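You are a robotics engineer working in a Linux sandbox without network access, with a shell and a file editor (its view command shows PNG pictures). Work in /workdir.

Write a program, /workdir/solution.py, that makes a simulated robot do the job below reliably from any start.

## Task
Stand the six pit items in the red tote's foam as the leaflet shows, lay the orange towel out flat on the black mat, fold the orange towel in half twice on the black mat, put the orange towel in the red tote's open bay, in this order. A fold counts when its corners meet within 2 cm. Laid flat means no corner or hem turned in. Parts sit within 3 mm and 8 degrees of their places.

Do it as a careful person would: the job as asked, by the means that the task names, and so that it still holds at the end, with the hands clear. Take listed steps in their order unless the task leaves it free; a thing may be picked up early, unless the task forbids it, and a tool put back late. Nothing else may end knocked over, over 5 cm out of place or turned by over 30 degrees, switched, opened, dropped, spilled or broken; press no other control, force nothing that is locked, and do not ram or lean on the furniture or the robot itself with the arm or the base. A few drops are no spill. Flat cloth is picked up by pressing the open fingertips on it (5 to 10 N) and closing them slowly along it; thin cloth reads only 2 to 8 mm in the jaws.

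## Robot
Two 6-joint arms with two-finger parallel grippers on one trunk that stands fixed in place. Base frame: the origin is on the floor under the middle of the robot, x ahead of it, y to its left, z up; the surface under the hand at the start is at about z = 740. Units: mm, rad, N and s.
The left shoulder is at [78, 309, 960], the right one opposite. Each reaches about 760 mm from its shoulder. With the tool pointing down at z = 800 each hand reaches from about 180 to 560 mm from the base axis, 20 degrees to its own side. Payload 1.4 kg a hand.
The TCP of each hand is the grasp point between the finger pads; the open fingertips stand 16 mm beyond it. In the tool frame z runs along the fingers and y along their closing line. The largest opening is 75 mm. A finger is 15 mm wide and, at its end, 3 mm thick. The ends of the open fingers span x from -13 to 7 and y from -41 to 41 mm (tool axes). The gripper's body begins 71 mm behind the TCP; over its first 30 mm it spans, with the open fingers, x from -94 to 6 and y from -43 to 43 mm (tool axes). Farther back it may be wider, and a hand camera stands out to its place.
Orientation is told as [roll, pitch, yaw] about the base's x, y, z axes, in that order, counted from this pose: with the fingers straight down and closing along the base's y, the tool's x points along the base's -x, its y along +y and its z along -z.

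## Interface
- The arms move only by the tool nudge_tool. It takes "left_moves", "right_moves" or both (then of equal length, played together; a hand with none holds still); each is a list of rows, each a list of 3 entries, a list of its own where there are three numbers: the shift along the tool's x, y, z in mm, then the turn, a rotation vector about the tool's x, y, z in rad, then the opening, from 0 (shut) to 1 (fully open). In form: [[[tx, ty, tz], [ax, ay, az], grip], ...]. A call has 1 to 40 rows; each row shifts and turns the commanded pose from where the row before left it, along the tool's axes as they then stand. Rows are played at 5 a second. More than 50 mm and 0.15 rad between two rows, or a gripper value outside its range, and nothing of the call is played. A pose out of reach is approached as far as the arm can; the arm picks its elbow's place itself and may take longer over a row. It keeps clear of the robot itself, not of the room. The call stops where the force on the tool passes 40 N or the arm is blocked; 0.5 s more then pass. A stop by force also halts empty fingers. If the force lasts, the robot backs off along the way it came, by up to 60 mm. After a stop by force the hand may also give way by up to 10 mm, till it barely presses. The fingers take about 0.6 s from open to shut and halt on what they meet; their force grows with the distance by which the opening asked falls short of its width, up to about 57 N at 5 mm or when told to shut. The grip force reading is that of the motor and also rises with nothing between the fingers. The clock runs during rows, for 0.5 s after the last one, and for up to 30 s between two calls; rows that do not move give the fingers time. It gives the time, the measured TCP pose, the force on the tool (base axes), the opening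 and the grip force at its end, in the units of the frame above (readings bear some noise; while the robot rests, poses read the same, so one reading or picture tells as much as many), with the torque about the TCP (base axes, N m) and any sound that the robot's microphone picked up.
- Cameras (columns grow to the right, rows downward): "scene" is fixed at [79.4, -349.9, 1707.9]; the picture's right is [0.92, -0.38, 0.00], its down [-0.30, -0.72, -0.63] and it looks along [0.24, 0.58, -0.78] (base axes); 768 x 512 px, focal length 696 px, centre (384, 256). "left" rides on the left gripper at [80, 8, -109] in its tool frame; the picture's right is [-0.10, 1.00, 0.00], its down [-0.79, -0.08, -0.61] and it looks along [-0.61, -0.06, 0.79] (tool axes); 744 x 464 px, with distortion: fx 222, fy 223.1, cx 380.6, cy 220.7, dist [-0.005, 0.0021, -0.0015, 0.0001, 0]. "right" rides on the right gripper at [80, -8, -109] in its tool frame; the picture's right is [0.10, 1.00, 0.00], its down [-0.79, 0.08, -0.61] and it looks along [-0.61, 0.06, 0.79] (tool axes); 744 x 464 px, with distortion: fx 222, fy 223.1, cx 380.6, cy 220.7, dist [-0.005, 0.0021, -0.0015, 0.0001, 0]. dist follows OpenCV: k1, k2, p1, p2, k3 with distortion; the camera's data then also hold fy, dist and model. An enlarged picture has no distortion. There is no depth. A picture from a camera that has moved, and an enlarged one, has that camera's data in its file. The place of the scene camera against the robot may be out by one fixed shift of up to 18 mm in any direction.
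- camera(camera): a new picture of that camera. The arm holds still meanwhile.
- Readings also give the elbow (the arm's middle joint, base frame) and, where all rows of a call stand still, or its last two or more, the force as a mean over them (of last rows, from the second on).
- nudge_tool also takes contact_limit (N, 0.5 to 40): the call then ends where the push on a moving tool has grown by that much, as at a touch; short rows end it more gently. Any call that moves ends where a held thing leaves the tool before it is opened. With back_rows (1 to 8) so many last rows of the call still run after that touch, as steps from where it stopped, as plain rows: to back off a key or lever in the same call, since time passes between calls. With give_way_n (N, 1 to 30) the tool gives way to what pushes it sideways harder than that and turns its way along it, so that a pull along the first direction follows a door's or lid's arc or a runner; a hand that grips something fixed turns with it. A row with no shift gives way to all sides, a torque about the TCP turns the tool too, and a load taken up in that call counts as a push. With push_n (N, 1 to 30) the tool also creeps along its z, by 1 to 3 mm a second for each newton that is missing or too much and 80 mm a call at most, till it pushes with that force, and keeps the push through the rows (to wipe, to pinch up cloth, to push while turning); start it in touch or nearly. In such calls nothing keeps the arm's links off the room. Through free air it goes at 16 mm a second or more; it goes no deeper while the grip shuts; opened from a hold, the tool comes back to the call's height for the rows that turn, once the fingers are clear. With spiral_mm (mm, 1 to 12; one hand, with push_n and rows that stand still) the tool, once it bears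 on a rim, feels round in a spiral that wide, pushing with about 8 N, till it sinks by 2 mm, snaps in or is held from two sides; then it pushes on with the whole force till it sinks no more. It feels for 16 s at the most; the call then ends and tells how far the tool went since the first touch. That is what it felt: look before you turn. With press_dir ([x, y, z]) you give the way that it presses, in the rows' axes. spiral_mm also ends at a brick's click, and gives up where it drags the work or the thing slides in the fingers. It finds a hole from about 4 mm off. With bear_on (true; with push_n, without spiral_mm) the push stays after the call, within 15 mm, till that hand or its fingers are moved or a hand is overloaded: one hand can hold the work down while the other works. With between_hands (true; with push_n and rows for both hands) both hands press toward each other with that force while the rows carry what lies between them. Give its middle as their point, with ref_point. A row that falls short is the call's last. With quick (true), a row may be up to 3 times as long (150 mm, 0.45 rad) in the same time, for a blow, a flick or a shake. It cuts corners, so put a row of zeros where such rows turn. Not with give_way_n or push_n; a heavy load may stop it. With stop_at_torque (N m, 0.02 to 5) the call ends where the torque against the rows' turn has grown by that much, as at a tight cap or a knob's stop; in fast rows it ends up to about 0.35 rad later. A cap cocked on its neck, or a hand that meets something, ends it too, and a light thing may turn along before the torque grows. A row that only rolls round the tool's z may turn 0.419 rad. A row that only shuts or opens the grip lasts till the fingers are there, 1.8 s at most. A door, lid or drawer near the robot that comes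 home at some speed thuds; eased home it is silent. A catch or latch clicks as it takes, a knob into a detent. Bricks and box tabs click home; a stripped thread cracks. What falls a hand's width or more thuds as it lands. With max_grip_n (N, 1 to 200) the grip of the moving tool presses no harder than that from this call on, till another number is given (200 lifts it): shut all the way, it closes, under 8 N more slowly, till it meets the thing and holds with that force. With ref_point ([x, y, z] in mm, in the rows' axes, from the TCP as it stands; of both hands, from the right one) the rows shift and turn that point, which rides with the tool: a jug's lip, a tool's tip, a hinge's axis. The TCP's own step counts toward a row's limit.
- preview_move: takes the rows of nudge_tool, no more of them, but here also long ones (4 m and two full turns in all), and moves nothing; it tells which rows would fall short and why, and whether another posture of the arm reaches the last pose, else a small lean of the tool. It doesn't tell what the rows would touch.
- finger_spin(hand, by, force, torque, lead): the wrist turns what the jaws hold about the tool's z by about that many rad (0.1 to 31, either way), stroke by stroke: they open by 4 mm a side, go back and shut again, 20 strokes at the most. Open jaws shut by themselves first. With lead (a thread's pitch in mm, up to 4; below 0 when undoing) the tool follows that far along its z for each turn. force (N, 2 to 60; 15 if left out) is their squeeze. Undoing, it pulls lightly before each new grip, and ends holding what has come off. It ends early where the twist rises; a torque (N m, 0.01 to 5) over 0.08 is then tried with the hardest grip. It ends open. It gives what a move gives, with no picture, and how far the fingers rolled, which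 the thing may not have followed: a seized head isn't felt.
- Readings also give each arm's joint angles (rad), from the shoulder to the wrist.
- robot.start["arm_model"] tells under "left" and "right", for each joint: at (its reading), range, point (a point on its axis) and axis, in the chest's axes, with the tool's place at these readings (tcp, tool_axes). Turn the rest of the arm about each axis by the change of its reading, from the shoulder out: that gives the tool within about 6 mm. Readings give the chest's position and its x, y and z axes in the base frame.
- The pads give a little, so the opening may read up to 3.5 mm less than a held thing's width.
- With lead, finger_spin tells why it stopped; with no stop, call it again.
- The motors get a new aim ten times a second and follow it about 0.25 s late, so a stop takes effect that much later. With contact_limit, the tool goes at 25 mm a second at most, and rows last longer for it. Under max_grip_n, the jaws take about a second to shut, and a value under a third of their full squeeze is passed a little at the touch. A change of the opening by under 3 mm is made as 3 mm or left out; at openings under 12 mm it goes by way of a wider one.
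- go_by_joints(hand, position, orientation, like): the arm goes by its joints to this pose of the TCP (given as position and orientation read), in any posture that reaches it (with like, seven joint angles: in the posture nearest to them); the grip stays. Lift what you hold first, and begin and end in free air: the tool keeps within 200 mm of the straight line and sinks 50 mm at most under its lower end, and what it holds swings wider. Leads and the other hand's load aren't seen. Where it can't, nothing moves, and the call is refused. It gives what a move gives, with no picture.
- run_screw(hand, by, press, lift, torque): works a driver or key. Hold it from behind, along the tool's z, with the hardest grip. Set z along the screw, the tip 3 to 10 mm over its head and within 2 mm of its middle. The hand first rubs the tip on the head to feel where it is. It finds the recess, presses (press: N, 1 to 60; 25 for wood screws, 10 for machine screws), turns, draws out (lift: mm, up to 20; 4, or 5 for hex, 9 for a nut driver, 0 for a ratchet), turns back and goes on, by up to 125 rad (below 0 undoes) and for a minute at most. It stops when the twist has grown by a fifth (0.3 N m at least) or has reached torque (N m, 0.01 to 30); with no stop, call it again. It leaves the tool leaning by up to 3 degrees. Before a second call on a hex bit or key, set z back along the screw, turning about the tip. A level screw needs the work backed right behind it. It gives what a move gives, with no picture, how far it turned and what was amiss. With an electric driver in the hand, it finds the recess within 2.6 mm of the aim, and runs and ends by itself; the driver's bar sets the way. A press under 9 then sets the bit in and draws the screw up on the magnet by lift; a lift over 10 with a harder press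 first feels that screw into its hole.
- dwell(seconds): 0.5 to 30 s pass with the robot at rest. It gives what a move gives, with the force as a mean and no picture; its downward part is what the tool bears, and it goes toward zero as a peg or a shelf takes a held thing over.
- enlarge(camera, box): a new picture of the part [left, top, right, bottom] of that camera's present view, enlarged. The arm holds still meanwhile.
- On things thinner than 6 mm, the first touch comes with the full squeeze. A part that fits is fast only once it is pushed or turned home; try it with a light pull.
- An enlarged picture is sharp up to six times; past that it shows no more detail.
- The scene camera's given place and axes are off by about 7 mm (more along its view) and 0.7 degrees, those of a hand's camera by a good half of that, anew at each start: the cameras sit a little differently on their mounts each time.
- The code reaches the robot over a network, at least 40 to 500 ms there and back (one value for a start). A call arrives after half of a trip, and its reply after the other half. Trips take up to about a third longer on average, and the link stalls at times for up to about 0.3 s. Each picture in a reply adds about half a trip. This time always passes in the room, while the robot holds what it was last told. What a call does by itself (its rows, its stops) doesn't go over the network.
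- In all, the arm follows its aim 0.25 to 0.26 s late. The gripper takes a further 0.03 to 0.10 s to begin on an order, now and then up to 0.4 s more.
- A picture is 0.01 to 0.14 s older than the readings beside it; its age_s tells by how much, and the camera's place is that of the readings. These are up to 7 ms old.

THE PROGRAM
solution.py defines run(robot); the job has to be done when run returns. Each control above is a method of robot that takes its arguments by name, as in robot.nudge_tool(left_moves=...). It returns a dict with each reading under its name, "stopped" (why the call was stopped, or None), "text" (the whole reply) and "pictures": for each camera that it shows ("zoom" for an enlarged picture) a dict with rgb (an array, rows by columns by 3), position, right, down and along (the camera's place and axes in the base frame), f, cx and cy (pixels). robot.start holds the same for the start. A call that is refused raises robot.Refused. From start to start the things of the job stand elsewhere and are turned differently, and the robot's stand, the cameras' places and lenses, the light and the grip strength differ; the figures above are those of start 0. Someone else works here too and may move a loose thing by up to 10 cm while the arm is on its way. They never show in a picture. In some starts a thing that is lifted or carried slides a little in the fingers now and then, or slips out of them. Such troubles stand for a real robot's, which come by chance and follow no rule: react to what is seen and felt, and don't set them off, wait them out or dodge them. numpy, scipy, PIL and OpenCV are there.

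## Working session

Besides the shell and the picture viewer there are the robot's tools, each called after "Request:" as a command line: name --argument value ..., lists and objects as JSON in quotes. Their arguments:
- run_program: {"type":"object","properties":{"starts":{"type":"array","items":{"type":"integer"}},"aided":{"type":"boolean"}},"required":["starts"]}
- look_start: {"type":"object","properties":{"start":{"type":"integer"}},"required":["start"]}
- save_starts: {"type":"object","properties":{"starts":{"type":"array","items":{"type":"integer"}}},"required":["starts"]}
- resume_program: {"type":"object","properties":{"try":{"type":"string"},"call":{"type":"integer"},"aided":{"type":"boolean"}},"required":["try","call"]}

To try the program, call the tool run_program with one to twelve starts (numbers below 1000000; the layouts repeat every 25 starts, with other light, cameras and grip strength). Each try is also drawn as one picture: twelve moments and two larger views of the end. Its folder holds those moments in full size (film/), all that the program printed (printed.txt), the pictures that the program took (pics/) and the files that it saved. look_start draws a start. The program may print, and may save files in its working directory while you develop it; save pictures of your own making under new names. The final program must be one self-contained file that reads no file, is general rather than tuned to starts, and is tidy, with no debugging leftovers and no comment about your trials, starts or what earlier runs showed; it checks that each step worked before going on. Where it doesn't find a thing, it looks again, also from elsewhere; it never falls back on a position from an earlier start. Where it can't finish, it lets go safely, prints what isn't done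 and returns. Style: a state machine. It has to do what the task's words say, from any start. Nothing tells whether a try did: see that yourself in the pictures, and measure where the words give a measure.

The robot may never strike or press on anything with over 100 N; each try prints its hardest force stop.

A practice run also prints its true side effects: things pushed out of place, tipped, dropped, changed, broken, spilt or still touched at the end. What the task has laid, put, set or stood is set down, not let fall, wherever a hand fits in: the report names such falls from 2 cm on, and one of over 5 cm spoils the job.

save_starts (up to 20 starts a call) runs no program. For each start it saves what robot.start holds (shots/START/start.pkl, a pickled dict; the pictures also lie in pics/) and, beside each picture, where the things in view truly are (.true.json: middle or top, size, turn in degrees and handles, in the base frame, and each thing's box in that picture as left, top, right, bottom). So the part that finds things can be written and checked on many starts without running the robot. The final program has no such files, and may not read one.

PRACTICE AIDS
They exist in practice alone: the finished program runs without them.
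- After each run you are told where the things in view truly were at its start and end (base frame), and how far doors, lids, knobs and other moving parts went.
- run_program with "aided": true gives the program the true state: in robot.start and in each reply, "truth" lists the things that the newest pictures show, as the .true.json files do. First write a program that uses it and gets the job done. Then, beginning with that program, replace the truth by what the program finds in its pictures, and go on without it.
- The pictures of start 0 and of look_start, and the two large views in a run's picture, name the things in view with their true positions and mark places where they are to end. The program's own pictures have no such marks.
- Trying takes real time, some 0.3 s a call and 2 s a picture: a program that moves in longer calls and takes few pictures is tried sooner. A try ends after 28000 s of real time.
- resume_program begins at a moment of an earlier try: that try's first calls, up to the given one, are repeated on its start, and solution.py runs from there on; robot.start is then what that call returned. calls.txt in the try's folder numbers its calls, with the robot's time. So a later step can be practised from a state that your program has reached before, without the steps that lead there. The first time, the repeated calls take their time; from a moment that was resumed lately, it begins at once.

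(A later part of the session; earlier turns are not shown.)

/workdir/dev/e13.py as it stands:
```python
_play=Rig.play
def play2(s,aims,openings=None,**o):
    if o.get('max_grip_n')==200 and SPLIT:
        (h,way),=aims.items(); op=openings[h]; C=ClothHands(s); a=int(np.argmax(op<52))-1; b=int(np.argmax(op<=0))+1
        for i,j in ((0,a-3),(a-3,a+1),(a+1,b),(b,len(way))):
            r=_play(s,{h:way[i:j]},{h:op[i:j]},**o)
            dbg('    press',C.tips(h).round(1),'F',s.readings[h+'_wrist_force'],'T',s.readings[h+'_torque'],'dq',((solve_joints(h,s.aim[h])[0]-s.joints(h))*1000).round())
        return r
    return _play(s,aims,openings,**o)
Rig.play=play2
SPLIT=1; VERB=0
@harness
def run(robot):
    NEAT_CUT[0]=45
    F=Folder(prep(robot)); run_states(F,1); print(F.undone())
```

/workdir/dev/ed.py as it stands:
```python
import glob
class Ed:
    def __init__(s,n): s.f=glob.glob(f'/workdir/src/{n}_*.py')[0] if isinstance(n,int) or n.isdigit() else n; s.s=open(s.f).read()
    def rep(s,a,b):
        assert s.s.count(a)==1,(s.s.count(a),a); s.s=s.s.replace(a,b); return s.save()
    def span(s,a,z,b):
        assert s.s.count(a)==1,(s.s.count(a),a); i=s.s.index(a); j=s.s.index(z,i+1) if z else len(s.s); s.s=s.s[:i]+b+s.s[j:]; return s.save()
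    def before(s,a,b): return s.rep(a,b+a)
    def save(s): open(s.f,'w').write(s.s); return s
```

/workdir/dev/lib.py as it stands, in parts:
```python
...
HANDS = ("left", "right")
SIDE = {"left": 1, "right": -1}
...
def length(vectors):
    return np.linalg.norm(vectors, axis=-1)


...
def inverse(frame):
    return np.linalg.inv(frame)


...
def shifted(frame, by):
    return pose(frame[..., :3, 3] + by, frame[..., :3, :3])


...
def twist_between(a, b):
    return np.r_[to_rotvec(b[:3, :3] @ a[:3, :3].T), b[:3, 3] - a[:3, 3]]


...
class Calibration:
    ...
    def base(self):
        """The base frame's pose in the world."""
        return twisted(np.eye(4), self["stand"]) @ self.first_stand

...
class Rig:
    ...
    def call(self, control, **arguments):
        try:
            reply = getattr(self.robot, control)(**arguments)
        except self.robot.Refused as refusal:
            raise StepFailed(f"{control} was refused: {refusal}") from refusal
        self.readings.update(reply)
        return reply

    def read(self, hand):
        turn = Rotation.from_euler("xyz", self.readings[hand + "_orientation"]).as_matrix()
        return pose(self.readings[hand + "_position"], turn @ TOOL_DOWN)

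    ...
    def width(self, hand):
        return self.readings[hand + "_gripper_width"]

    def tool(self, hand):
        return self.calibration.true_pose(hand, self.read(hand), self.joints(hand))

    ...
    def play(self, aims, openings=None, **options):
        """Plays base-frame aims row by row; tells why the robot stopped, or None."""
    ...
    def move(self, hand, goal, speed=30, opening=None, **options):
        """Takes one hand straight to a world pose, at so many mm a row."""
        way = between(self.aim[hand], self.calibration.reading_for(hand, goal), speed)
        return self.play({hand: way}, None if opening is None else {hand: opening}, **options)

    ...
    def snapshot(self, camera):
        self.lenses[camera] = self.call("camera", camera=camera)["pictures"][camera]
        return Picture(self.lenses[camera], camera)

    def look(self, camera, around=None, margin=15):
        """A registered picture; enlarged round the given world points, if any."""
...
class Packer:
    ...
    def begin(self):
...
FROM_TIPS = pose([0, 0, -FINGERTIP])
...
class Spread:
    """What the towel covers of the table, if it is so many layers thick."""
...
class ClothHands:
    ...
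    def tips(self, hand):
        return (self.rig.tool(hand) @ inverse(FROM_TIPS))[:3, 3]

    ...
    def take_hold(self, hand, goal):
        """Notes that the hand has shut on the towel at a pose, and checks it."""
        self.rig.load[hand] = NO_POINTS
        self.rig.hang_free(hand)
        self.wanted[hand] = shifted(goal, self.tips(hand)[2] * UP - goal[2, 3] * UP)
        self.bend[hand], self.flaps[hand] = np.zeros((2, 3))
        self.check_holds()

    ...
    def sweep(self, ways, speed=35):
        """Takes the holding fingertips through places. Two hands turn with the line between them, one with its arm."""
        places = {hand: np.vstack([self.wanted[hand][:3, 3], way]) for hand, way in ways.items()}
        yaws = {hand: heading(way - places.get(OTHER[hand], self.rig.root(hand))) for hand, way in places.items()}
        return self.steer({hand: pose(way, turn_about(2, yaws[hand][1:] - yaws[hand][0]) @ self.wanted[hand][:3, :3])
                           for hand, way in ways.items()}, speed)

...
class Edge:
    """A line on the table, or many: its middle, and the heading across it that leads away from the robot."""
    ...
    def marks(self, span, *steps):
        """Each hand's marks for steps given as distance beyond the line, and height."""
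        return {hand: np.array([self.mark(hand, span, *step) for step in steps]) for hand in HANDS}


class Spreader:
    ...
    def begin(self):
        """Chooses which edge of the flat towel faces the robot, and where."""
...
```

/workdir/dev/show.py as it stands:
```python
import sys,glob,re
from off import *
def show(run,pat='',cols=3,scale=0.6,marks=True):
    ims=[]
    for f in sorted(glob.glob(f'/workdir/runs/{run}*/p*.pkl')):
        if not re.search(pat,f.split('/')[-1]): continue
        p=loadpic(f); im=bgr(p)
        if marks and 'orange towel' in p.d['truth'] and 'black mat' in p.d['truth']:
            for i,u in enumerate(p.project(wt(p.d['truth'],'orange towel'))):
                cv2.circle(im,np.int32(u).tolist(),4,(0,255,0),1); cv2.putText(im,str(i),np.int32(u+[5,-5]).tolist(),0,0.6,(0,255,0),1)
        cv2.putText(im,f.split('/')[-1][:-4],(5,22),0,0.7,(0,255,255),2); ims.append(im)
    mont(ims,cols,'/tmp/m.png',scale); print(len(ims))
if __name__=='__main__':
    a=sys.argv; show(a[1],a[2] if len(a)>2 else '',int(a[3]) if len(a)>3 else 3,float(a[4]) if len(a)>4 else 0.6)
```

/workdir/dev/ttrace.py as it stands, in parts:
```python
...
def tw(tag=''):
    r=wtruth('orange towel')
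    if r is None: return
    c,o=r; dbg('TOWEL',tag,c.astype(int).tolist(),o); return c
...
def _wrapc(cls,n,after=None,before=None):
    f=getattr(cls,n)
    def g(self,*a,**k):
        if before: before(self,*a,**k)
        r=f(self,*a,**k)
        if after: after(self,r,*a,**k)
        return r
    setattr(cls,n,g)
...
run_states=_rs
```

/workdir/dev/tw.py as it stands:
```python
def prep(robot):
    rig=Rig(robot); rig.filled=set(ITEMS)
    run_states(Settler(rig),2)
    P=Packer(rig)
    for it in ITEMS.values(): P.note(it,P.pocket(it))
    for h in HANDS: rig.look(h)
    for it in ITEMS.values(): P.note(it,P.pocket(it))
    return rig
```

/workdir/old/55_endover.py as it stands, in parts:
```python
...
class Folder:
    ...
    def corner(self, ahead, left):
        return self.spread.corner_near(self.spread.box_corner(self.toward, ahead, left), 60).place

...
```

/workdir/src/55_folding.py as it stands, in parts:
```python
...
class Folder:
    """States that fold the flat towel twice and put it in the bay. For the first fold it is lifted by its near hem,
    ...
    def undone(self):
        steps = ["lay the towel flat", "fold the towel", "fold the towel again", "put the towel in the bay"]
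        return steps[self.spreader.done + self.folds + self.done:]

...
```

Request:
resume_program --try "028_start2" --call 372 --aided true

```text
start 2: the program ran to its end; ended at 906 s after 59 calls; force stops 0; side effects: none; picture: runs/068_start2/film.png
truly, at the start (base frame, mm): yellow oil bottle middle [331.0, 49.0, 781.0], turned -98.0 degrees; blue cleaner bottle middle [533.0, 77.0, 778.0], turned 140.0 degrees; clear wheel tube middle [435.0, 94.0, 766.0], turned -50.0 degrees; green battery tin middle [536.0, 157.0, 759.0], turned -40.0 degrees; purple step gauge middle [372.0, 60.0, 756.0], turned -88.0 degrees; pink grease pot middle [284.0, -58.0, 759.0], turned 54.0 degrees; orange towel middle [460.0, 268.0, 768.0], its own corners [[373.0, 310.0, 745.0], [477.0, 198.0, 745.0], [396.0, 250.0, 769.0], [551.0, 367.0, 746.0]], 22% lying open; black mat top [435.0, 160.0, 742.0], turned -90.0 degrees; red tote's open bay top [471.0, -230.0, 744.0], turned -90.0 degrees; red tote middle [425.0, -230.0, 754.0], turned -90.0 degrees
truly, at the end (base frame, mm): yellow oil bottle middle [303.0, -137.0, 793.0], turned -127.0 degrees; blue cleaner bottle middle [303.0, -187.0, 790.0], turned 108.0 degrees; clear wheel tube middle [302.0, -241.0, 778.0], turned -66.0 degrees; green battery tin middle [303.0, -307.0, 771.0], turned 90.0 degrees; purple step gauge middle [345.0, -194.0, 768.0], turned -90.0 degrees; pink grease pot middle [344.0, -288.0, 771.0], turned 54.0 degrees; orange towel middle [502.0, 138.0, 748.0], its own corners [[456.0, 333.0, 745.0], [482.0, -64.0, 745.0], [391.0, -43.0, 745.0], [450.0, 337.0, 750.0]], 55% lying open; black mat top [435.0, 160.0, 742.0], turned -90.0 degrees; red tote's open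 bay top [469.0, -229.0, 744.0], turned -90.0 degrees; black motor box middle [340.0, -470.0, 758.0], turned 7.0 degrees; yellow wheel box middle [348.0, -545.0, 755.0], turned -4.0 degrees; red tote middle [423.0, -229.0, 754.0], turned -90.0 degrees; shipping label middle [508.0, -505.0, 815.0], turned -90.0 degrees; white shell box middle [395.0, -630.0, 774.0], turned 0.0 degrees; label feeder middle [546.0, -505.0, 777.0], turned -90.0 degrees
Setback: the corners of the fold do not meet.
real 270 s
```

```bash
cd /workdir/dev && ./T 068
```

```text
== /workdir/runs/068_start2/log.txt
STATE begin call 0 real 0
STATE look_at_fingers call 3 real 9
STATE begin call 7 real 21
STATE inspect call 7 real 21
 BOX 0.95 [-26 -2] [404 293] (-165,-198 a81 b6) (-159,206 a84 b0) (131,158 a56 b1) (105,-190 a102 b1)
TOWEL [[110,166,5],[108,-191,3],[-165,-193,3],[-156,206,3]] 0.99
 NEAT 0 True cut [19,1,23,32]
STATE take_hem call 13 real 38
 corner [-159 206] true-seen [3,0,3]
 corner [-165 -198] true-seen [0,5,3]
 press [-152.7 -170.5 4.5] F [-1.0,0.1,2.5] T [-0.05,0.0,-0.04] dq [-11 27 -4 -6 5 -9]
 press [-152.1 -170.5 2.4] F [-0.5,-1.5,10.9] T [0.25,-0.1,-0.05] dq [-0 1 -3 3 0 -1]
 press [-149.9 -155.4 0.5] F [-1.3,1.1,21.5] T [0.22,-0.24,0.04] dq [ 1 -1 1 -1 1 -0]
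 press [-148.7 -169.4 2.7] F [0.1,4.5,9.8] T [0.35,-0.1,0.08] dq [ 1 -1 0 -1 -1 -1]
 PINCH right [-153 -171] closing 89.0 lean -0.0 width 4.2 tips [-149 -169 3] true [-8,4,4]
 corner [-168 183] true-seen [-1,-1,3]
 press [-153.3 161.6 3.2] F [-1.5,0.1,2.6] T [-0.03,0.03,-0.02] dq [-3 -8 14 1 -1 3]
 press [-153.4 161.6 1.2] F [-0.7,0.8,8.2] T [-0.16,0.02,0.03] dq [ -5 8 23 -30 -7 3]
 press [-153.5 153 0.9] F [1.3,-1.3,9.5] T [-0.11,-0.02,0.03] dq [ -9 7 25 -37 30 -10]
 press [-156.2 152 32.8] F [1.5,-1.8,-2.3] T [-0.01,-0.08,0.02] dq [-12 -27 5 17 36 -12]
 PINCH left [-153 162] closing 89.0 lean -0.0 width 4.2 tips [-156 152 33] true [-17,-10,41]
STATE lay_under call 35 real 157
 steered l [-80 165 300] [-79 158 293] bend 21 w4.0 r [ -80 -165 300] [ -87 -158 269] bend 23 w4.0
STATE bring_back call 39 real 184
TOWEL before release [[21,174,3],[47,-224,3],[-35,-165,26],[17,141,25]] 0.51
STATE check_folds call 54 real 257
 BOX 0.51 [ 67 -17] [395 177] (-44,-197 a84 b2) (14,178 a82 b3) (140,175 a85 b2) (131,-226 a75 b4)
TOWEL [[21,173,3],[47,-224,3],[-44,-203,3],[15,177,8]] 0.55
 GAP survey pairs [[-91,21,0],[-6,4,5]] at [ 47 -224 3]
 NEAT 1 False cut [8,19,2,37]
Setback: the corners of the fold do not meet.
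```

```bash
cd /workdir/dev && cat ../runs/06[0-8]*/log.txt | grep -o "real=.*" | sed 's/real=[0-9.]* //;s/-\?[0-9.]\+/N/g' | sort | uniq -c | sort -rn | cut -c1-420 | head -20; ./L 068 | sed -n '/lay_under/,/check_folds/p'; python3 show.py 068 'p04[0-9]' 3 0.55
```

```text
   2467  
    331  ['N times; it has an f, cx and cy of its own']
     20 stopped in row N (right hand): the force on the tool changed by as much as was asked; the commanded pose now lies on the row's line, as far along as the tool got ["stopped in row N (right hand): the force on the tool changed by as much as was asked; the commanded pose now lies on the row's line, as far along as the tool got"]
     13 stopped in row N (left hand): the force on the tool changed by as much as was asked; the commanded pose now lies on the row's line, as far along as the tool got ["stopped in row N (left hand): the force on the tool changed by as much as was asked; the commanded pose now lies on the row's line, as far along as the tool got"]
     10 stopped in row N (right hand): the held thing left the tool; the commanded pose is now the measured one ['stopped in row N (right hand): the held thing left the tool; the commanded pose is now the measured one']
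      7 stopped in row N (left hand): the held thing left the tool; the commanded pose is now the measured one ['stopped in row N (left hand): the held thing left the tool; the commanded pose is now the measured one']
      6  ['the left tool went since the first touch: [N, N, N]']
      5  ['right hand out of reach, approached as far as the arm can: row N (row N: the arm is stretched; short by N mm and N rad)']
      4  ["left hand out of reach, approached as far as the arm can: row N (row N: the arm can't take that pose from this posture; short by N mm and N rad)"]
      1 stopped in row N (left hand): it sank and bears again, or is held from two sides; the commanded pose is now the measured one ['the left tool went since the first touch: [N, N, N]', 'stopped in row N (left hand): it sank and bears again, or is held from two sides; the commanded pose is now the measured one']
      1  ['right hand out of reach, approached as far as the arm can: row N (row N: joint N at its end (N is at the shoulder); short by N mm and N rad)']
      1  ['left hand out of reach, approached as far as the arm can: row N (row N: the arm is stretched; short by N mm and N rad)']
STATE lay_under   call 35 real 157
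  [36]  lx13 p[353.3, 319.3, 1051.6] F[-0.2, -0.9, -1.8] w4.0 g52.8 rx13 p[351.8, -4.8, 1024.2] F[-1.4, -0.6, -2.5] w4.0 g51.5 quick=False t=865.7 real=10.0  
  steered l [-80. 165. 300.] [-79. 158. 293.] bend 21 w4.0 r [ -80. -165.  300.] [ -87. -158.  269.] bend 23 w4.0
  [37] dwell seconds=1.0 t=867.8 real=5.0  
  [38]  lx6 p[485.0, 317.2, 919.3] F[-7.2, -0.5, -2.1] w4.0 g52.3 rx6 p[483.3, -7.1, 933.0] F[0.2, 0.4, 1.1] w4.0 g51.6 quick=False t=870.2 real=6.1  
  [39]  lx6 p[547.3, 314.9, 846.0] F[-3.8, -1.1, 0.2] w4.0 g52.3 rx6 p[546.8, -6.9, 854.6] F[-0.5, 1.5, 0.6] w4.0 g52.2 quick=False t=872.4 real=5.6  
STATE bring_back   call 39 real 184
  [40]  lx4 p[508.5, 311.3, 844.7] F[9.5, -0.4, 0.5] w4.0 g52.3 rx4 p[512.6, -5.7, 854.1] F[0.2, 0.2, -0.6] w4.0 g51.8 quick=False t=874.4 real=7.1  
  [43]  lx7 p[515.8, 298.3, 842.1] F[-3.6, 0.4, 0.5] w4.0 g52.1 rx7 p[457.9, -6.6, 854.1] F[-3.3, -2.2, 0.3] w4.0 g52.3 quick=False t=878.9 real=7.0  
  [46]  lx6 p[475.3, 295.2, 801.3] F[5.1, -0.2, -1.0] w4.0 g51.9 rx6 p[434.8, -9.5, 820.5] F[-1.1, -1.2, 0.3] w4.0 g51.8 quick=False t=883.4 real=8.2  
  [49]  lx4 p[473.6, 295.8, 784.5] F[0.9, 0.1, 0.1] w4.0 g51.8 rx4 p[421.8, -10.2, 787.5] F[5.0, 3.7, -1.7] w4.0 g52.2 quick=False t=887.3 real=6.4  
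  [50]  lx2 p[467.3, 296.3, 776.4] F[4.2, -0.7, -0.5] w4.0 g50.8  t=888.7 real=4.9  
  [51]  rx2 p[415.1, -12.8, 784.9] F[4.8, 3.7, -0.7] w4.0 g51.9  t=890.1 real=5.2  
TOWEL before release [[21, 174, 3], [47, -224, 3], [-35, -165, 26], [17, 141, 25]] 0.51
  [53]  lx6 p[467.7, 314.5, 802.0] F[-3.7, -0.4, -1.6] w48.0 g0.1 rx6 p[405.3, -37.4, 809.5] F[-0.4, -0.3, -1.1] w48.0 g0.1  t=893.5 real=6.0  
  [54]  lx4 p[473.7, 314.4, 872.9] F[0.9, -0.7, -0.6] w48.0 g0.0 rx4 p[413.3, -34.0, 884.2] F[2.5, 1.8, -0.7] w48.0 g0.0 quick=False t=895.5 real=1.8  
STATE check_folds   call 54 real 257
6
```

View /tmp/m.png

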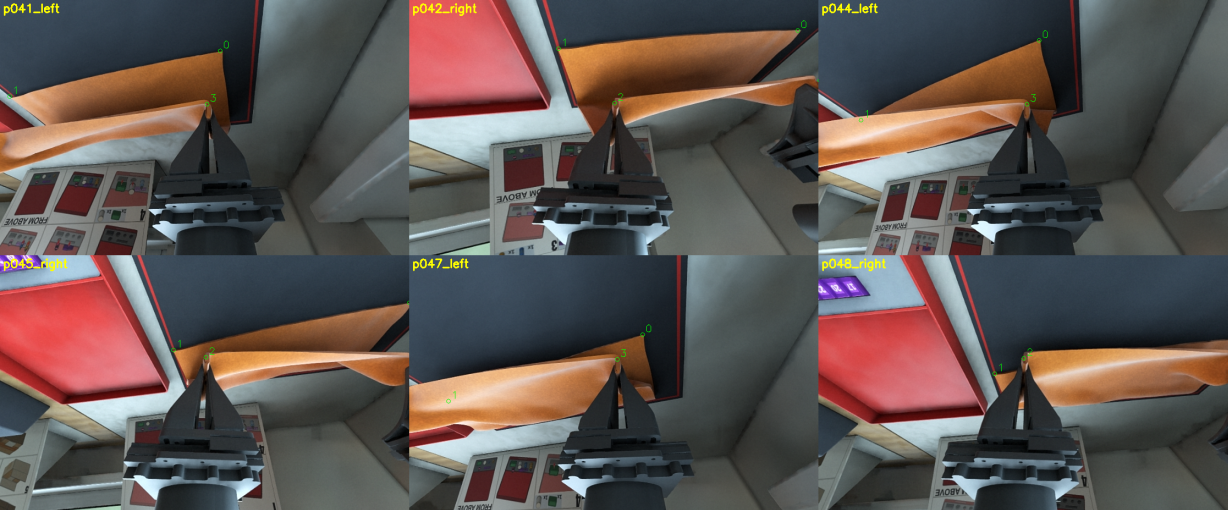

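```bash
cd /workdir/dev && cat > e_.py <<'EOF'
from ed import Ed
e=Ed(30)
e.span("""            stopped = self.call("nudge_tool\"""","    def move(",'''            reply = self.call("nudge_tool", **moves, **options)
            for hand in aims:
                self.aim[hand] = reached[hand]
                if reply["stopped"] or f"{hand} hand out of reach" in reply["text"] or "push_n" in options:
                    self.aim[hand] = self.read(hand)
                    self.pressed.add(hand)
            if reply["stopped"]:
                return reply["stopped"]
        return None

    def hang_free(self, hand):
        """Once a hand that pressed on something or strayed is in free air again, its aim is where it is."""
        behind = twist_between(self.aim[hand], self.read(hand))
        if hand in self.pressed or length(behind[3:]) > 28 or length(behind[:3]) > 0.1:
            self.aim[hand] = self.read(hand)
            self.pressed.discard(hand)

''')
e=Ed(55)
e.rep("""LAY_UNDER = ((-40, 300), (85, 160), (150, 85))
BRING_BACK = ((70, 90, 95), (30, 40, 80), (20, 10, 50))""","""LAY_UNDER = ((-50, 305), (80, 165), (160, 85), (130, 95))
BRING_BACK = ((130, 45, 75), (25, 15, 48), (15, 0, 24))""")
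e.span("        cloth.sweep(self.line.marks(cloth.span(), (110","            last =",'''        for within, short, z in BRING_BACK:
            for hand in HANDS:
                seen = [corner.place for corner in Spread([rig.look(hand)]).corners
                        if length(corner.place - mates[hand]) < within and np.cos(corner.inward + SIDE[hand] * np.pi / 4) > 0.8]
                mates[hand] = min(seen, key=lambda place: place[0], default=mates[hand])
''')
e=Ed('e13.py')
e.rep("SPLIT=1; VERB=0","""SPLIT=1; VERB=0
_wrapc(ClothHands,'sweep',lambda s,r,*a,**k:(s.rig.snapshot('scene'),tw(f'{s.tips("left").round()} {s.tips("right").round()} bend {np.degrees(s.bend["left"]).round()}')))""")
EOF
python3 e_.py; python3 build.py tw.py ttrace.py e13.py
```

```text
(no output)
```

Request:
resume_program --try "028_start2" --call 372 --aided true

```text
start 2: the program ran to its end; ended at 916 s after 65 calls; force stops 0; side effects: none; picture: runs/069_start2/film.png
truly, at the start (base frame, mm): yellow oil bottle middle [331.0, 49.0, 781.0], turned -98.0 degrees; blue cleaner bottle middle [533.0, 77.0, 778.0], turned 140.0 degrees; clear wheel tube middle [435.0, 94.0, 766.0], turned -50.0 degrees; green battery tin middle [536.0, 157.0, 759.0], turned -40.0 degrees; purple step gauge middle [372.0, 60.0, 756.0], turned -88.0 degrees; pink grease pot middle [284.0, -58.0, 759.0], turned 54.0 degrees; orange towel middle [460.0, 268.0, 768.0], its own corners [[373.0, 310.0, 745.0], [477.0, 198.0, 745.0], [396.0, 250.0, 769.0], [551.0, 367.0, 746.0]], 22% lying open; black mat top [435.0, 160.0, 742.0], turned -90.0 degrees; red tote's open bay top [471.0, -230.0, 744.0], turned -90.0 degrees; red tote middle [425.0, -230.0, 754.0], turned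 -90.0 degrees
truly, at the end (base frame, mm): yellow oil bottle middle [303.0, -137.0, 793.0], turned -127.0 degrees; blue cleaner bottle middle [303.0, -187.0, 790.0], turned 108.0 degrees; clear wheel tube middle [302.0, -241.0, 778.0], turned -66.0 degrees; green battery tin middle [303.0, -307.0, 771.0], turned 90.0 degrees; purple step gauge middle [345.0, -194.0, 768.0], turned -90.0 degrees; pink grease pot middle [344.0, -288.0, 771.0], turned 54.0 degrees; orange towel middle [515.0, 161.0, 748.0], its own corners [[452.0, 359.0, 745.0], [451.0, -39.0, 745.0], [444.0, -28.0, 749.0], [458.0, 361.0, 756.0]], 51% lying open; black mat top [435.0, 160.0, 742.0], turned -90.0 degrees; red tote's open bay top [469.0, -229.0, 744.0], turned -90.0 degrees; black motor box middle [340.0, -470.0, 758.0], turned 7.0 degrees; yellow wheel box middle [348.0, -545.0, 755.0], turned -4.0 degrees; red tote middle [423.0, -229.0, 754.0], turned -90.0 degrees; shipping label middle [508.0, -505.0, 815.0], turned -90.0 degrees; white shell box middle [395.0, -630.0, 774.0], turned 0.0 degrees; label feeder middle [546.0, -505.0, 777.0], turned -90.0 degrees
Setback: the corners of the fold do not meet.
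real 272 s
```

```bash
cd /workdir/dev && ./T 069 | tail -n +9
```

```text
STATE take_hem call 13 real 38
 corner [-158 206] true-seen [2,0,3]
 corner [-165 -199] true-seen [0,6,3]
 press [-152.8 -170.4 4.1] F [-0.6,0.1,2.7] T [-0.02,-0.02,-0.03] dq [-14 25 -1 -7 1 -8]
 press [-152.2 -171.1 2 ] F [0.1,-0.3,10.7] T [0.29,-0.06,-0.01] dq [-12 59 13 -40 37 -4]
 press [-150.3 -161 1.7] F [0.4,0.8,9.7] T [0.15,-0.05,-0.01] dq [-14 63 16 -14 68 -11]
 press [-157.8 -172.2 28.7] F [1.5,2.3,-1.9] T [0.14,-0.01,0.01] dq [-12 -1 -9 10 19 -10]
 PINCH right [-153 -171] closing 89.0 lean -0.0 width 4.0 tips [-158 -172 29] true [-16,-1,29]
 corner [-168 184] true-seen [-1,0,3]
 press [-153.4 162.5 3.2] F [1.7,-0.9,1.4] T [-0.08,0.0,0.0] dq [-6 -7 13 5 -0 3]
 press [-153.3 162.2 2.1] F [-0.7,1.1,9.3] T [-0.26,0.01,0.0] dq [ -5 11 23 -31 -4 6]
 press [-154 154.9 2.8] F [0.7,0.1,12.5] T [-0.19,-0.04,0.06] dq [ -8 13 28 -48 29 -4]
 press [-159.2 154.7 32.8] F [0.1,-0.3,-3.5] T [-0.08,-0.03,-0.05] dq [-10 -23 -2 17 32 -7]
 PINCH left [-154 162] closing 89.0 lean -0.0 width 4.0 tips [-159 155 33] true [-17,-7,38]
STATE lay_under call 35 real 156
TOWEL [-89 159 297] [ -94 -164 301] bend [[ 5 -21 -2]] [[-62,198,93],[-55,-195,90],[-104,-160,298],[-103,161,298]] 0.27
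TOWEL [ 43 160 163] [ 32 -160 175] bend [[ 0 -5 0]] [[21,199,3],[17,-199,3],[21,-158,173],[29,160,168]] 0.32
TOWEL [ 92 161 95] [ 86 -159 95] bend [[ 0 -2 0]] [[21,199,3],[16,-198,3],[75,-158,92],[78,161,101]] 0.52
STATE bring_back call 42 real 188
TOWEL [ 81 160 75] [ 72 -158 86] bend [[0 0 0]] [[21,199,3],[16,-198,3],[62,-160,83],[68,162,80]] 0.53
TOWEL [ 50 159 39] [ 43 -158 57] bend [[0 0 0]] [[21,199,3],[16,-198,3],[34,-159,56],[37,160,45]] 0.52
TOWEL [ 39 160 18] [ 28 -158 33] bend [[0 0 0]] [[20,198,3],[16,-198,3],[19,-159,32],[26,160,23]] 0.51
TOWEL before release [[17,199,3],[16,-198,3],[16,-160,26],[24,162,27]] 0.51
TOWEL [ 37 183 113] [ 23 -184 118] bend [[0 0 0]] [[17,199,3],[16,-199,3],[9,-188,7],[23,201,14]] 0.51
STATE check_folds call 60 real 262
 BOX 0.48 [81 -4] [413 139] (11,-185 a93 b2) (17,203 a83 b5) (152,196 a90 b1) (150,-214 a65 b4)
TOWEL [[17,199,3],[16,-199,3],[9,-188,7],[23,201,14]] 0.51
 GAP survey pairs [[-7,11,4],[6,2,11]] at [ 16 -199 3]
 NEAT 1 False cut [25,7,1,4]
Setback: the corners of the fold do not meet.
```

```bash
cd /workdir/dev && ls ../runs/069_start2/*.pkl | tail -14 | xargs -n1 basename | tr '\n' ' '; python3 show.py 069 'p0(5[6-9]|6[0-9])' 2 0.8
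```

```text
p015_right.pkl p017_right.pkl p025_left.pkl p027_left.pkl p029_left.pkl p043_left.pkl p044_right.pkl p047_left.pkl p048_right.pkl p051_left.pkl p052_right.pkl p057_scene.pkl p063_left.pkl p065_left.pkl 3
```

View /tmp/m.png

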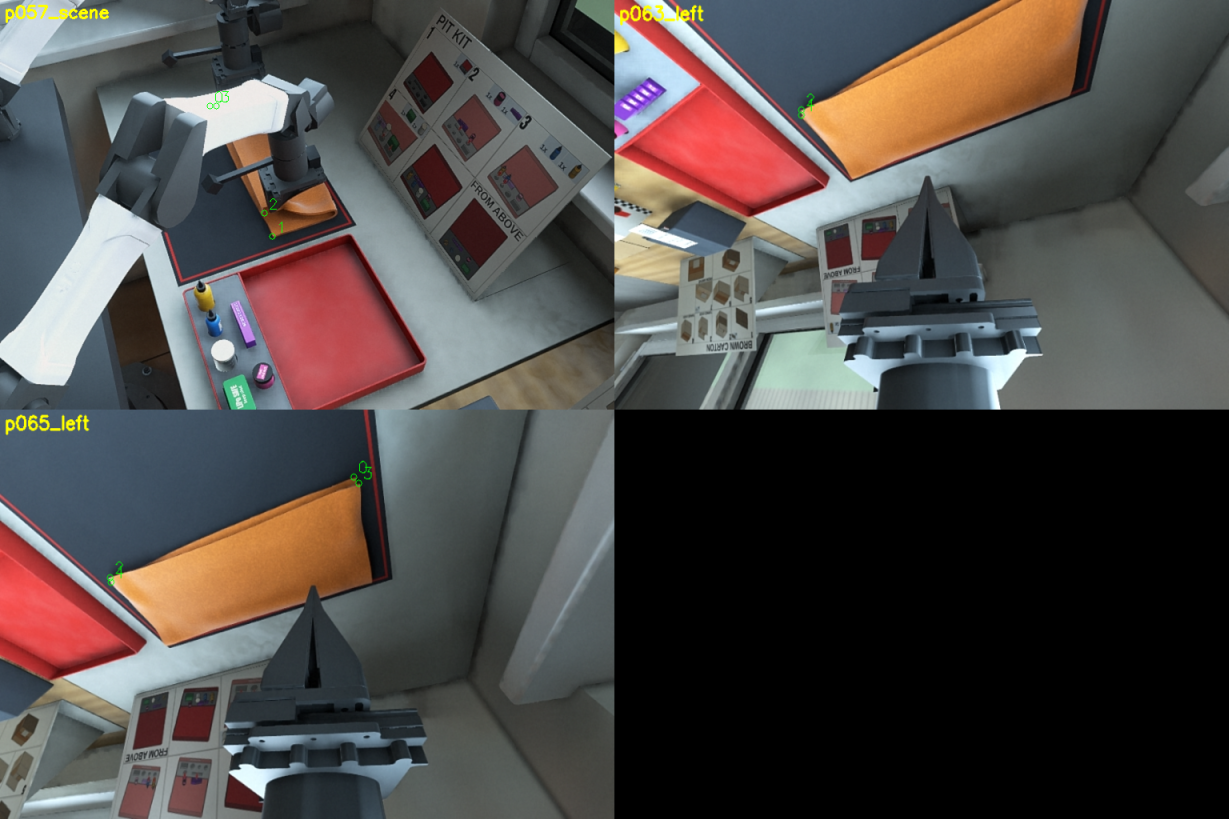

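```bash
cd /workdir/dev
sed -i 's/^LAY_UNDER = .*/LAY_UNDER = ((-75, 305), (55, 165), (140, 85), (110, 95))/' ../src/55_folding.py
cat > e15.py <<'EOF'
@harness
def run(robot):
    F=Folder(prep(robot)); F.spreader.then=None; run_states(F,2); print(F.undone())
LIMIT=1100
EOF
python3 build.py tw.py ttrace.py e15.py
```

```text
(no output)
```

Request:
resume_program --try "014_start2" --call 234 --aided true

```text
start 2: the program ran to its end; ended at 894 s after 211 calls; force stops 0; side effects: pit towel is still touched; picture: runs/070_start2/film.png
truly, at the start (base frame, mm): yellow oil bottle middle [331.0, 49.0, 781.0], turned -98.0 degrees; blue cleaner bottle middle [533.0, 77.0, 778.0], turned 140.0 degrees; clear wheel tube middle [435.0, 94.0, 766.0], turned -50.0 degrees; green battery tin middle [536.0, 157.0, 759.0], turned -40.0 degrees; purple step gauge middle [372.0, 60.0, 756.0], turned -88.0 degrees; pink grease pot middle [284.0, -58.0, 759.0], turned 54.0 degrees; orange towel middle [460.0, 268.0, 768.0], its own corners [[373.0, 310.0, 745.0], [477.0, 198.0, 745.0], [396.0, 250.0, 769.0], [551.0, 367.0, 746.0]], 22% lying open; black mat top [435.0, 160.0, 742.0], turned -90.0 degrees; red tote's open bay top [471.0, -230.0, 744.0], turned -90.0 degrees; red tote middle [425.0, -230.0, 754.0], turned -90.0 degrees
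truly, at the end (base frame, mm): yellow oil bottle middle [303.0, -137.0, 793.0], turned -127.0 degrees; blue cleaner bottle middle [303.0, -187.0, 790.0], turned 108.0 degrees; clear wheel tube middle [302.0, -241.0, 778.0], turned -66.0 degrees; green battery tin middle [303.0, -307.0, 771.0], turned 90.0 degrees; purple step gauge middle [345.0, -194.0, 768.0], turned -90.0 degrees; pink grease pot middle [344.0, -288.0, 771.0], turned 54.0 degrees; orange towel middle [572.0, 35.0, 816.0], its own corners [[543.0, 18.0, 745.0], [553.0, -44.0, 979.0], [652.0, -65.0, 784.0], [573.0, 228.0, 745.0]], 29% lying open; black mat top [435.0, 160.0, 742.0], turned -90.0 degrees; red tote's open bay top [469.0, -229.0, 744.0], turned -90.0 degrees; pit kit leaflet middle [797.0, -78.0, 873.0], turned -89.0 degrees; red tote middle [423.0, -229.0, 754.0], turned -90.0 degrees
Setback: the left arm fell short (out of reach).
Setback: the right arm fell short (out of reach).
real 804 s
```

```bash
cd /workdir/dev && ./T 070 | tail -n +4
```

```text
STATE begin call 7 real 15
STATE inspect call 7 real 15
 BOX 0.23 [ 60 113] [202 195] (28,-14 a92 b3) (-37,90 a115 b0) (-42,131 a110 b2) (-66,149 a46 b7) (10,197 a113 b4) (61,229 a87 b4) (117,221 a80 b1)
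TOWEL [[-62,150,3],[42,38,3],[-39,90,27],[116,207,4]] 0.22
 NEAT 0 False cut [16,13,75,24]
STATE take_corner call 10 real 20
 PINCH left [35 7] closing 70.0 lean -0.0 width 18.9 tips [38 5 2] true [0,31,3] [-57,84,44]
STATE trail call 18 real 44
TOWEL before release [[-8,-6,3],[-76,110,36],[-199,177,11],[7,31,3]] 0.31
STATE inspect call 24 real 76
 BOX 0.32 [-69 104] [364 148] (-168,265 a106 b2) (34,17 a121 b3) (9,-81 a67 b8)
TOWEL [[-8,-6,3],[-81,110,38],[-201,193,2],[7,31,3]] 0.34
 NEAT 0 False cut [4,56,81,26]
STATE take_corner call 30 real 88
 PINCH left [19 4] closing 70.0 lean -0.0 width 3.3 tips [ 9 3 24] true [-29,-8,3] [-7,12,11]
STATE offer_tail call 37 real 108
STATE take_tail call 40 real 123
 PINCH right [-94 -48] closing 130.0 lean 6.0 width 5.9 tips [-100 -48 26] true [-4,-22,37]
 SPAN 451.06
TOWEL stretched [[4,50,278],[-42,-244,414],[-13,-119,235],[-31,227,385]] 0.27
STATE offer_peak call 57 real 194
TOWEL before release [[122,-25,3],[122,-209,237],[170,-182,26],[121,192,14]] 0.22
STATE take_tail call 64 real 229
 PINCH left [88 44] closing 80.0 lean -0.0 width 4.2 tips [82 42 28] true [-15,0,33]
 SPAN 429.4
TOWEL stretched [[7,49,262],[-44,-234,412],[-9,-85,243],[-49,216,408]] 0.29
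STATE offer_peak call 81 real 296
TOWEL before release [[153,-30,3],[195,-168,234],[224,-125,28],[109,191,45]] 0.23
STATE take_tail call 88 real 331
 PINCH left [137 67] closing 80.0 lean 12.0 width 6.2 tips [133 63 23] true [-17,-2,20]
 SPAN 439.8
TOWEL stretched [[4,45,269],[-44,-237,414],[-10,-82,249],[-46,225,403]] 0.3
STATE offer_peak call 106 real 402
TOWEL before release [[105,-39,3],[119,-200,236],[162,-148,22],[120,188,38]] 0.25
STATE take_tail call 113 real 436
 PINCH left [121 47] closing 80.0 lean 12.0 width 4.2 tips [115 44 24] true [-15,-1,21]
 SPAN 427.03
TOWEL stretched [[-2,50,258],[-44,-231,411],[-16,-84,239],[-46,213,409]] 0.3
STATE offer_peak call 130 real 504
TOWEL before release [[147,-29,3],[195,-170,234],[220,-124,25],[110,192,41]] 0.24
STATE take_tail call 137 real 540
 PINCH left [139 64] closing 70.0 lean 12.0 width 4.0 tips [133 59 21] true [-18,-1,20]
 SPAN 439.07
TOWEL stretched [[2,47,266],[-46,-237,412],[-9,-87,243],[-48,226,410]] 0.28
STATE offer_peak call 154 real 600
TOWEL before release [[114,-39,3],[118,-202,238],[153,-153,25],[121,196,46]] 0.25
STATE take_tail call 161 real 626
 PINCH left [143 39] closing 80.0 lean 18.0 width 4.4 tips [136 36 18] true [-15,-1,16]
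 SPAN 426.62
TOWEL stretched [[-5,48,254],[-44,-232,412],[-20,-86,237],[-50,212,411]] 0.3
STATE offer_peak call 177 real 682
TOWEL before release [[146,-25,3],[198,-167,236],[220,-126,27],[105,192,40]] 0.24
STATE take_tail call 184 real 713
 PINCH left [144 81] closing 70.0 lean 12.0 width 4.0 tips [135 77 18] true [-22,1,16]
 SPAN 437.46
TOWEL stretched [[-3,46,262],[-44,-237,413],[-15,-94,237],[-52,224,407]] 0.28
STATE offer_peak call 201 real 770
TOWEL before release [[110,-39,3],[118,-202,237],[156,-154,23],[116,196,41]] 0.25
STATE take_tail call 208 real 796
Setback: the left arm fell short (out of reach).
STATE recover call 209 real 800
Setback: the right arm fell short (out of reach).
```

```bash
cd /workdir/dev && python3 show.py 070 'p0(42|57|62|66|86|90)' 3 0.6
```

```text
6
```

View /tmp/m.png

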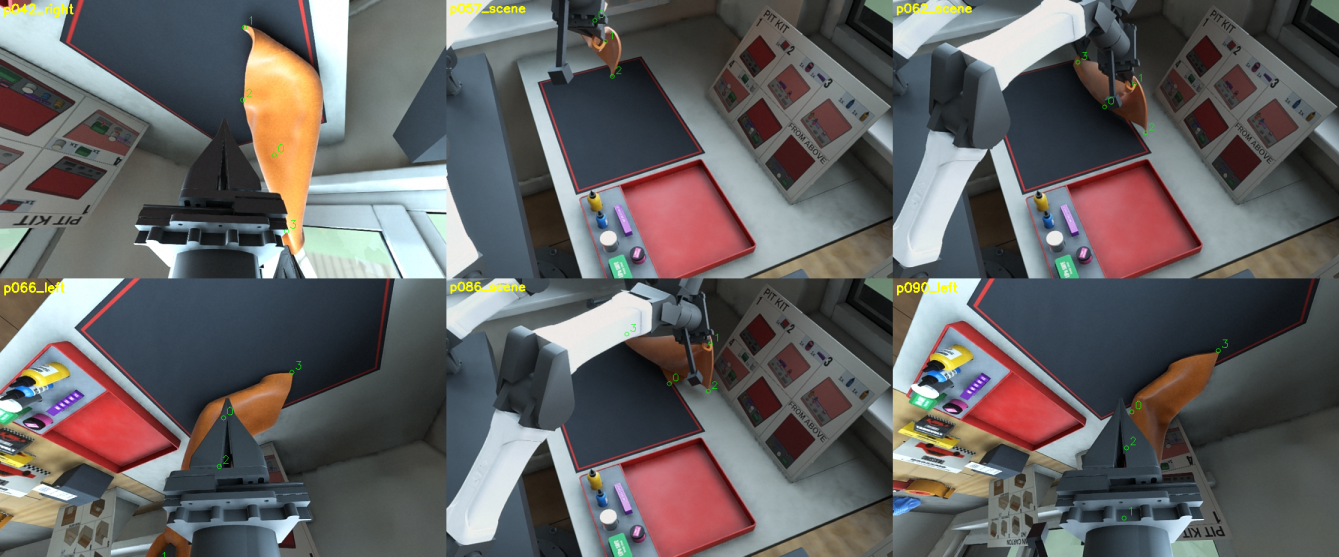

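```bash
cd /workdir/dev && cat >> tw.py <<'EOF'
def peek(rig,tag): rig.snapshot('scene'); return tw(tag)
def holding(robot):
    rig=prep(robot); F=Folder(rig); S=F.spreader; S.begin(); C=F.cloth
    for h in HANDS:
        if 1<rig.width(h)<25: rig.opening[h]=0; C.take_hold(h,rig.tool(h)@inverse(FROM_TIPS))
    return rig,F,S,C
def shake(rig,offs,n,hands=HANDS):
    offs=np.vstack([np.tile(offs,(n,1)),np.zeros((2,3))]); R=rig.calibration.base[:3,:3]
    r=rig.play({h:shifted(rig.aim[h],(offs*[1,SIDE[h],1])@R) for h in hands},quick=True)
    peek(rig,f'just {r}'); rig.call('dwell',seconds=1.5); peek(rig,f'after {offs[:4].tolist()} w {[rig.width(h) for h in hands]}')
EOF
cat > e14.py <<'EOF'
@harness
def run(robot):
    rig,F,S,C=holding(robot); E=Edge(np.array([-40.,0]),0.); peek(rig,'start')
    C.sweep(E.marks(410,(0,380))); peek(rig,'slack'); 
    shake(rig,[(35,0,0),(0,0,0),(-35,0,0),(0,0,0)],4)
    shake(rig,[(70,0,0),(0,0,0),(-70,0,0),(0,0,0)],4)
    shake(rig,[(70,0,0),(-70,0,0)],6)
    shake(rig,[(0,0,70),(0,0,-70)],6)
    shake(rig,[(0,-60,0),(0,-120,0),(0,-120,0),(0,22,0),(0,22,0)],4)
    [rig.look(h) for h in HANDS]
EOF
python3 build.py tw.py ttrace.py e14.py
```

```text
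(no output)
```

Request:
resume_program --try "070_start2" --call 291 --aided true

```text
start 2: the program ran to its end; ended at 624 s after 32 calls; force stops 0; side effects: pit towel is still touched; picture: runs/071_start2/film.png
truly, at the start (base frame, mm): yellow oil bottle middle [331.0, 49.0, 781.0], turned -98.0 degrees; blue cleaner bottle middle [533.0, 77.0, 778.0], turned 140.0 degrees; clear wheel tube middle [435.0, 94.0, 766.0], turned -50.0 degrees; green battery tin middle [536.0, 157.0, 759.0], turned -40.0 degrees; purple step gauge middle [372.0, 60.0, 756.0], turned -88.0 degrees; pink grease pot middle [284.0, -58.0, 759.0], turned 54.0 degrees; orange towel middle [460.0, 268.0, 768.0], its own corners [[373.0, 310.0, 745.0], [477.0, 198.0, 745.0], [396.0, 250.0, 769.0], [551.0, 367.0, 746.0]], 22% lying open; black mat top [435.0, 160.0, 742.0], turned -90.0 degrees; red tote's open bay top [471.0, -230.0, 744.0], turned -90.0 degrees; red tote middle [425.0, -230.0, 754.0], turned -90.0 degrees
truly, at the end (base frame, mm): yellow oil bottle middle [303.0, -137.0, 793.0], turned -127.0 degrees; blue cleaner bottle middle [303.0, -187.0, 790.0], turned 108.0 degrees; clear wheel tube middle [302.0, -241.0, 778.0], turned -66.0 degrees; green battery tin middle [303.0, -307.0, 771.0], turned 90.0 degrees; purple step gauge middle [345.0, -194.0, 768.0], turned -90.0 degrees; pink grease pot middle [344.0, -288.0, 771.0], turned 54.0 degrees; orange towel middle [396.0, 123.0, 1102.0], its own corners [[394.0, 199.0, 995.0], [388.0, -63.0, 1179.0], [421.0, 18.0, 979.0], [401.0, 314.0, 1167.0]], 27% lying open; black mat top [435.0, 160.0, 742.0], turned -90.0 degrees; red tote's open bay top [469.0, -229.0, 744.0],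 turned -90.0 degrees; second window handle middle [194.0, 579.0, 1277.0], turned to 0.0 degrees (shut 0.0, open 90.0)
truly, parts that move: second window handle turns from 0 (shut) to 90 (open) degrees: 0 at the start, 0 to 0 on the way, 0 at the end
real 115 s
```

```bash
cd /workdir/dev && ./T 071 200 | tail -n +4; ./L 071 | grep quick=True
```

```text
 PINCH left [-29 235] closing 109.0 lean 38.0 width 3.3 tips [-29 235 405] true [-2,-8,385]
 PINCH right [ -38 -216] closing 144.0 lean 42.0 width 5.5 tips [ -38 -216 407] true [-4,-28,414] [29,98,235]
TOWEL start [[7,50,280],[-42,-244,414],[-8,-118,235],[-31,227,385]] 0.27
TOWEL slack [[3,43,235],[-42,-245,386],[-15,-131,199],[-39,211,358]] 0.26
TOWEL just None [[-37,40,232],[-47,-243,389],[-36,-135,201],[-43,211,355]] 0.23
TOWEL after [[35.0,0.0,0.0],[0.0,0.0,0.0],[-35.0,0.0,0.0],[0.0,0.0,0.0]] w [3.3,5.5] [[-11,41,232],[-47,-243,389],[-29,-135,201],[-43,211,356]] 0.24
TOWEL just None [[-18,39,224],[-44,-243,387],[-42,-137,196],[-45,210,352]] 0.24
TOWEL after [[70.0,0.0,0.0],[0.0,0.0,0.0],[-70.0,0.0,0.0],[0.0,0.0,0.0]] w [3.3,5.5] [[-11,40,225],[-44,-243,387],[-30,-136,195],[-45,210,352]] 0.24
TOWEL just None [[-38,44,236],[-44,-240,392],[-9,-125,201],[-39,215,358]] 0.23
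TOWEL after [[70.0,0.0,0.0],[-70.0,0.0,0.0],[70.0,0.0,0.0],[-70.0,0.0,0.0]] w [3.7,5.5] [[-1,46,236],[-44,-240,392],[-28,-129,201],[-39,215,358]] 0.25
TOWEL just None [[0,56,296],[-45,-241,439],[-36,-119,253],[-40,211,433]] 0.25
TOWEL after [[0.0,0.0,70.0],[0.0,0.0,-70.0],[0.0,0.0,70.0],[0.0,0.0,-70.0]] w [3.7,5.5] [[-9,55,295],[-45,-240,439],[-36,-119,253],[-40,210,433]] 0.24
TOWEL just None [[-39,39,253],[-47,-223,437],[-10,-142,237],[-34,154,424]] 0.27
TOWEL after [[0.0,-60.0,0.0],[0.0,-120.0,0.0],[0.0,-120.0,0.0],[0.0,22.0,0.0]] w [3.7,5.5] [[-41,39,253],[-47,-223,437],[-14,-142,237],[-34,154,425]] 0.27
  [11]  lx18 p[381.7, 365.4, 1130.8] F[-1.7, -1.8, -1.9] w3.3 g52.1 rx18 p[387.3, -74.8, 1127.9] F[-2.2, 1.6, -3.2] w5.5 g34.2 quick=True t=588.4 real=8.2  
  [15]  lx18 p[382.3, 362.3, 1127.2] F[-1.0, -0.3, -1.1] w3.3 g51.5 rx18 p[390.0, -74.9, 1124.6] F[-0.9, 1.3, -2.2] w5.5 g33.8 quick=True t=597.1 real=8.5  
  [19]  lx14 p[387.6, 368.8, 1132.6] F[-2.4, -1.0, -4.1] w3.7 g52.2 rx14 p[390.7, -72.3, 1129.1] F[-1.5, 1.3, -2.8] w5.5 g34.3 quick=True t=606.6 real=11.4  
  [23]  lx14 p[386.7, 364.2, 1209.6] F[-2.7, -1.2, -3.4] w3.7 g51.8 rx14 p[388.7, -72.4, 1183.3] F[1.8, 1.3, 2.3] w5.5 g34.1 quick=True t=612.0 real=2.6  ['right hand out
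  [27]  lx22 p[391.3, 307.3, 1199.0] F[1.2, 0.3, -1.1] w3.7 g51.7 rx22 p[387.5, -53.6, 1174.7] F[-2.9, -2.4, -6.1] w5.5 g33.4 quick=True t=617.8 real=3.7  ['right hand ou
```

```bash
cd /workdir/dev && python3 show.py 071 'p0(06|07|31|32)' 2 0.8
```

```text
4
```

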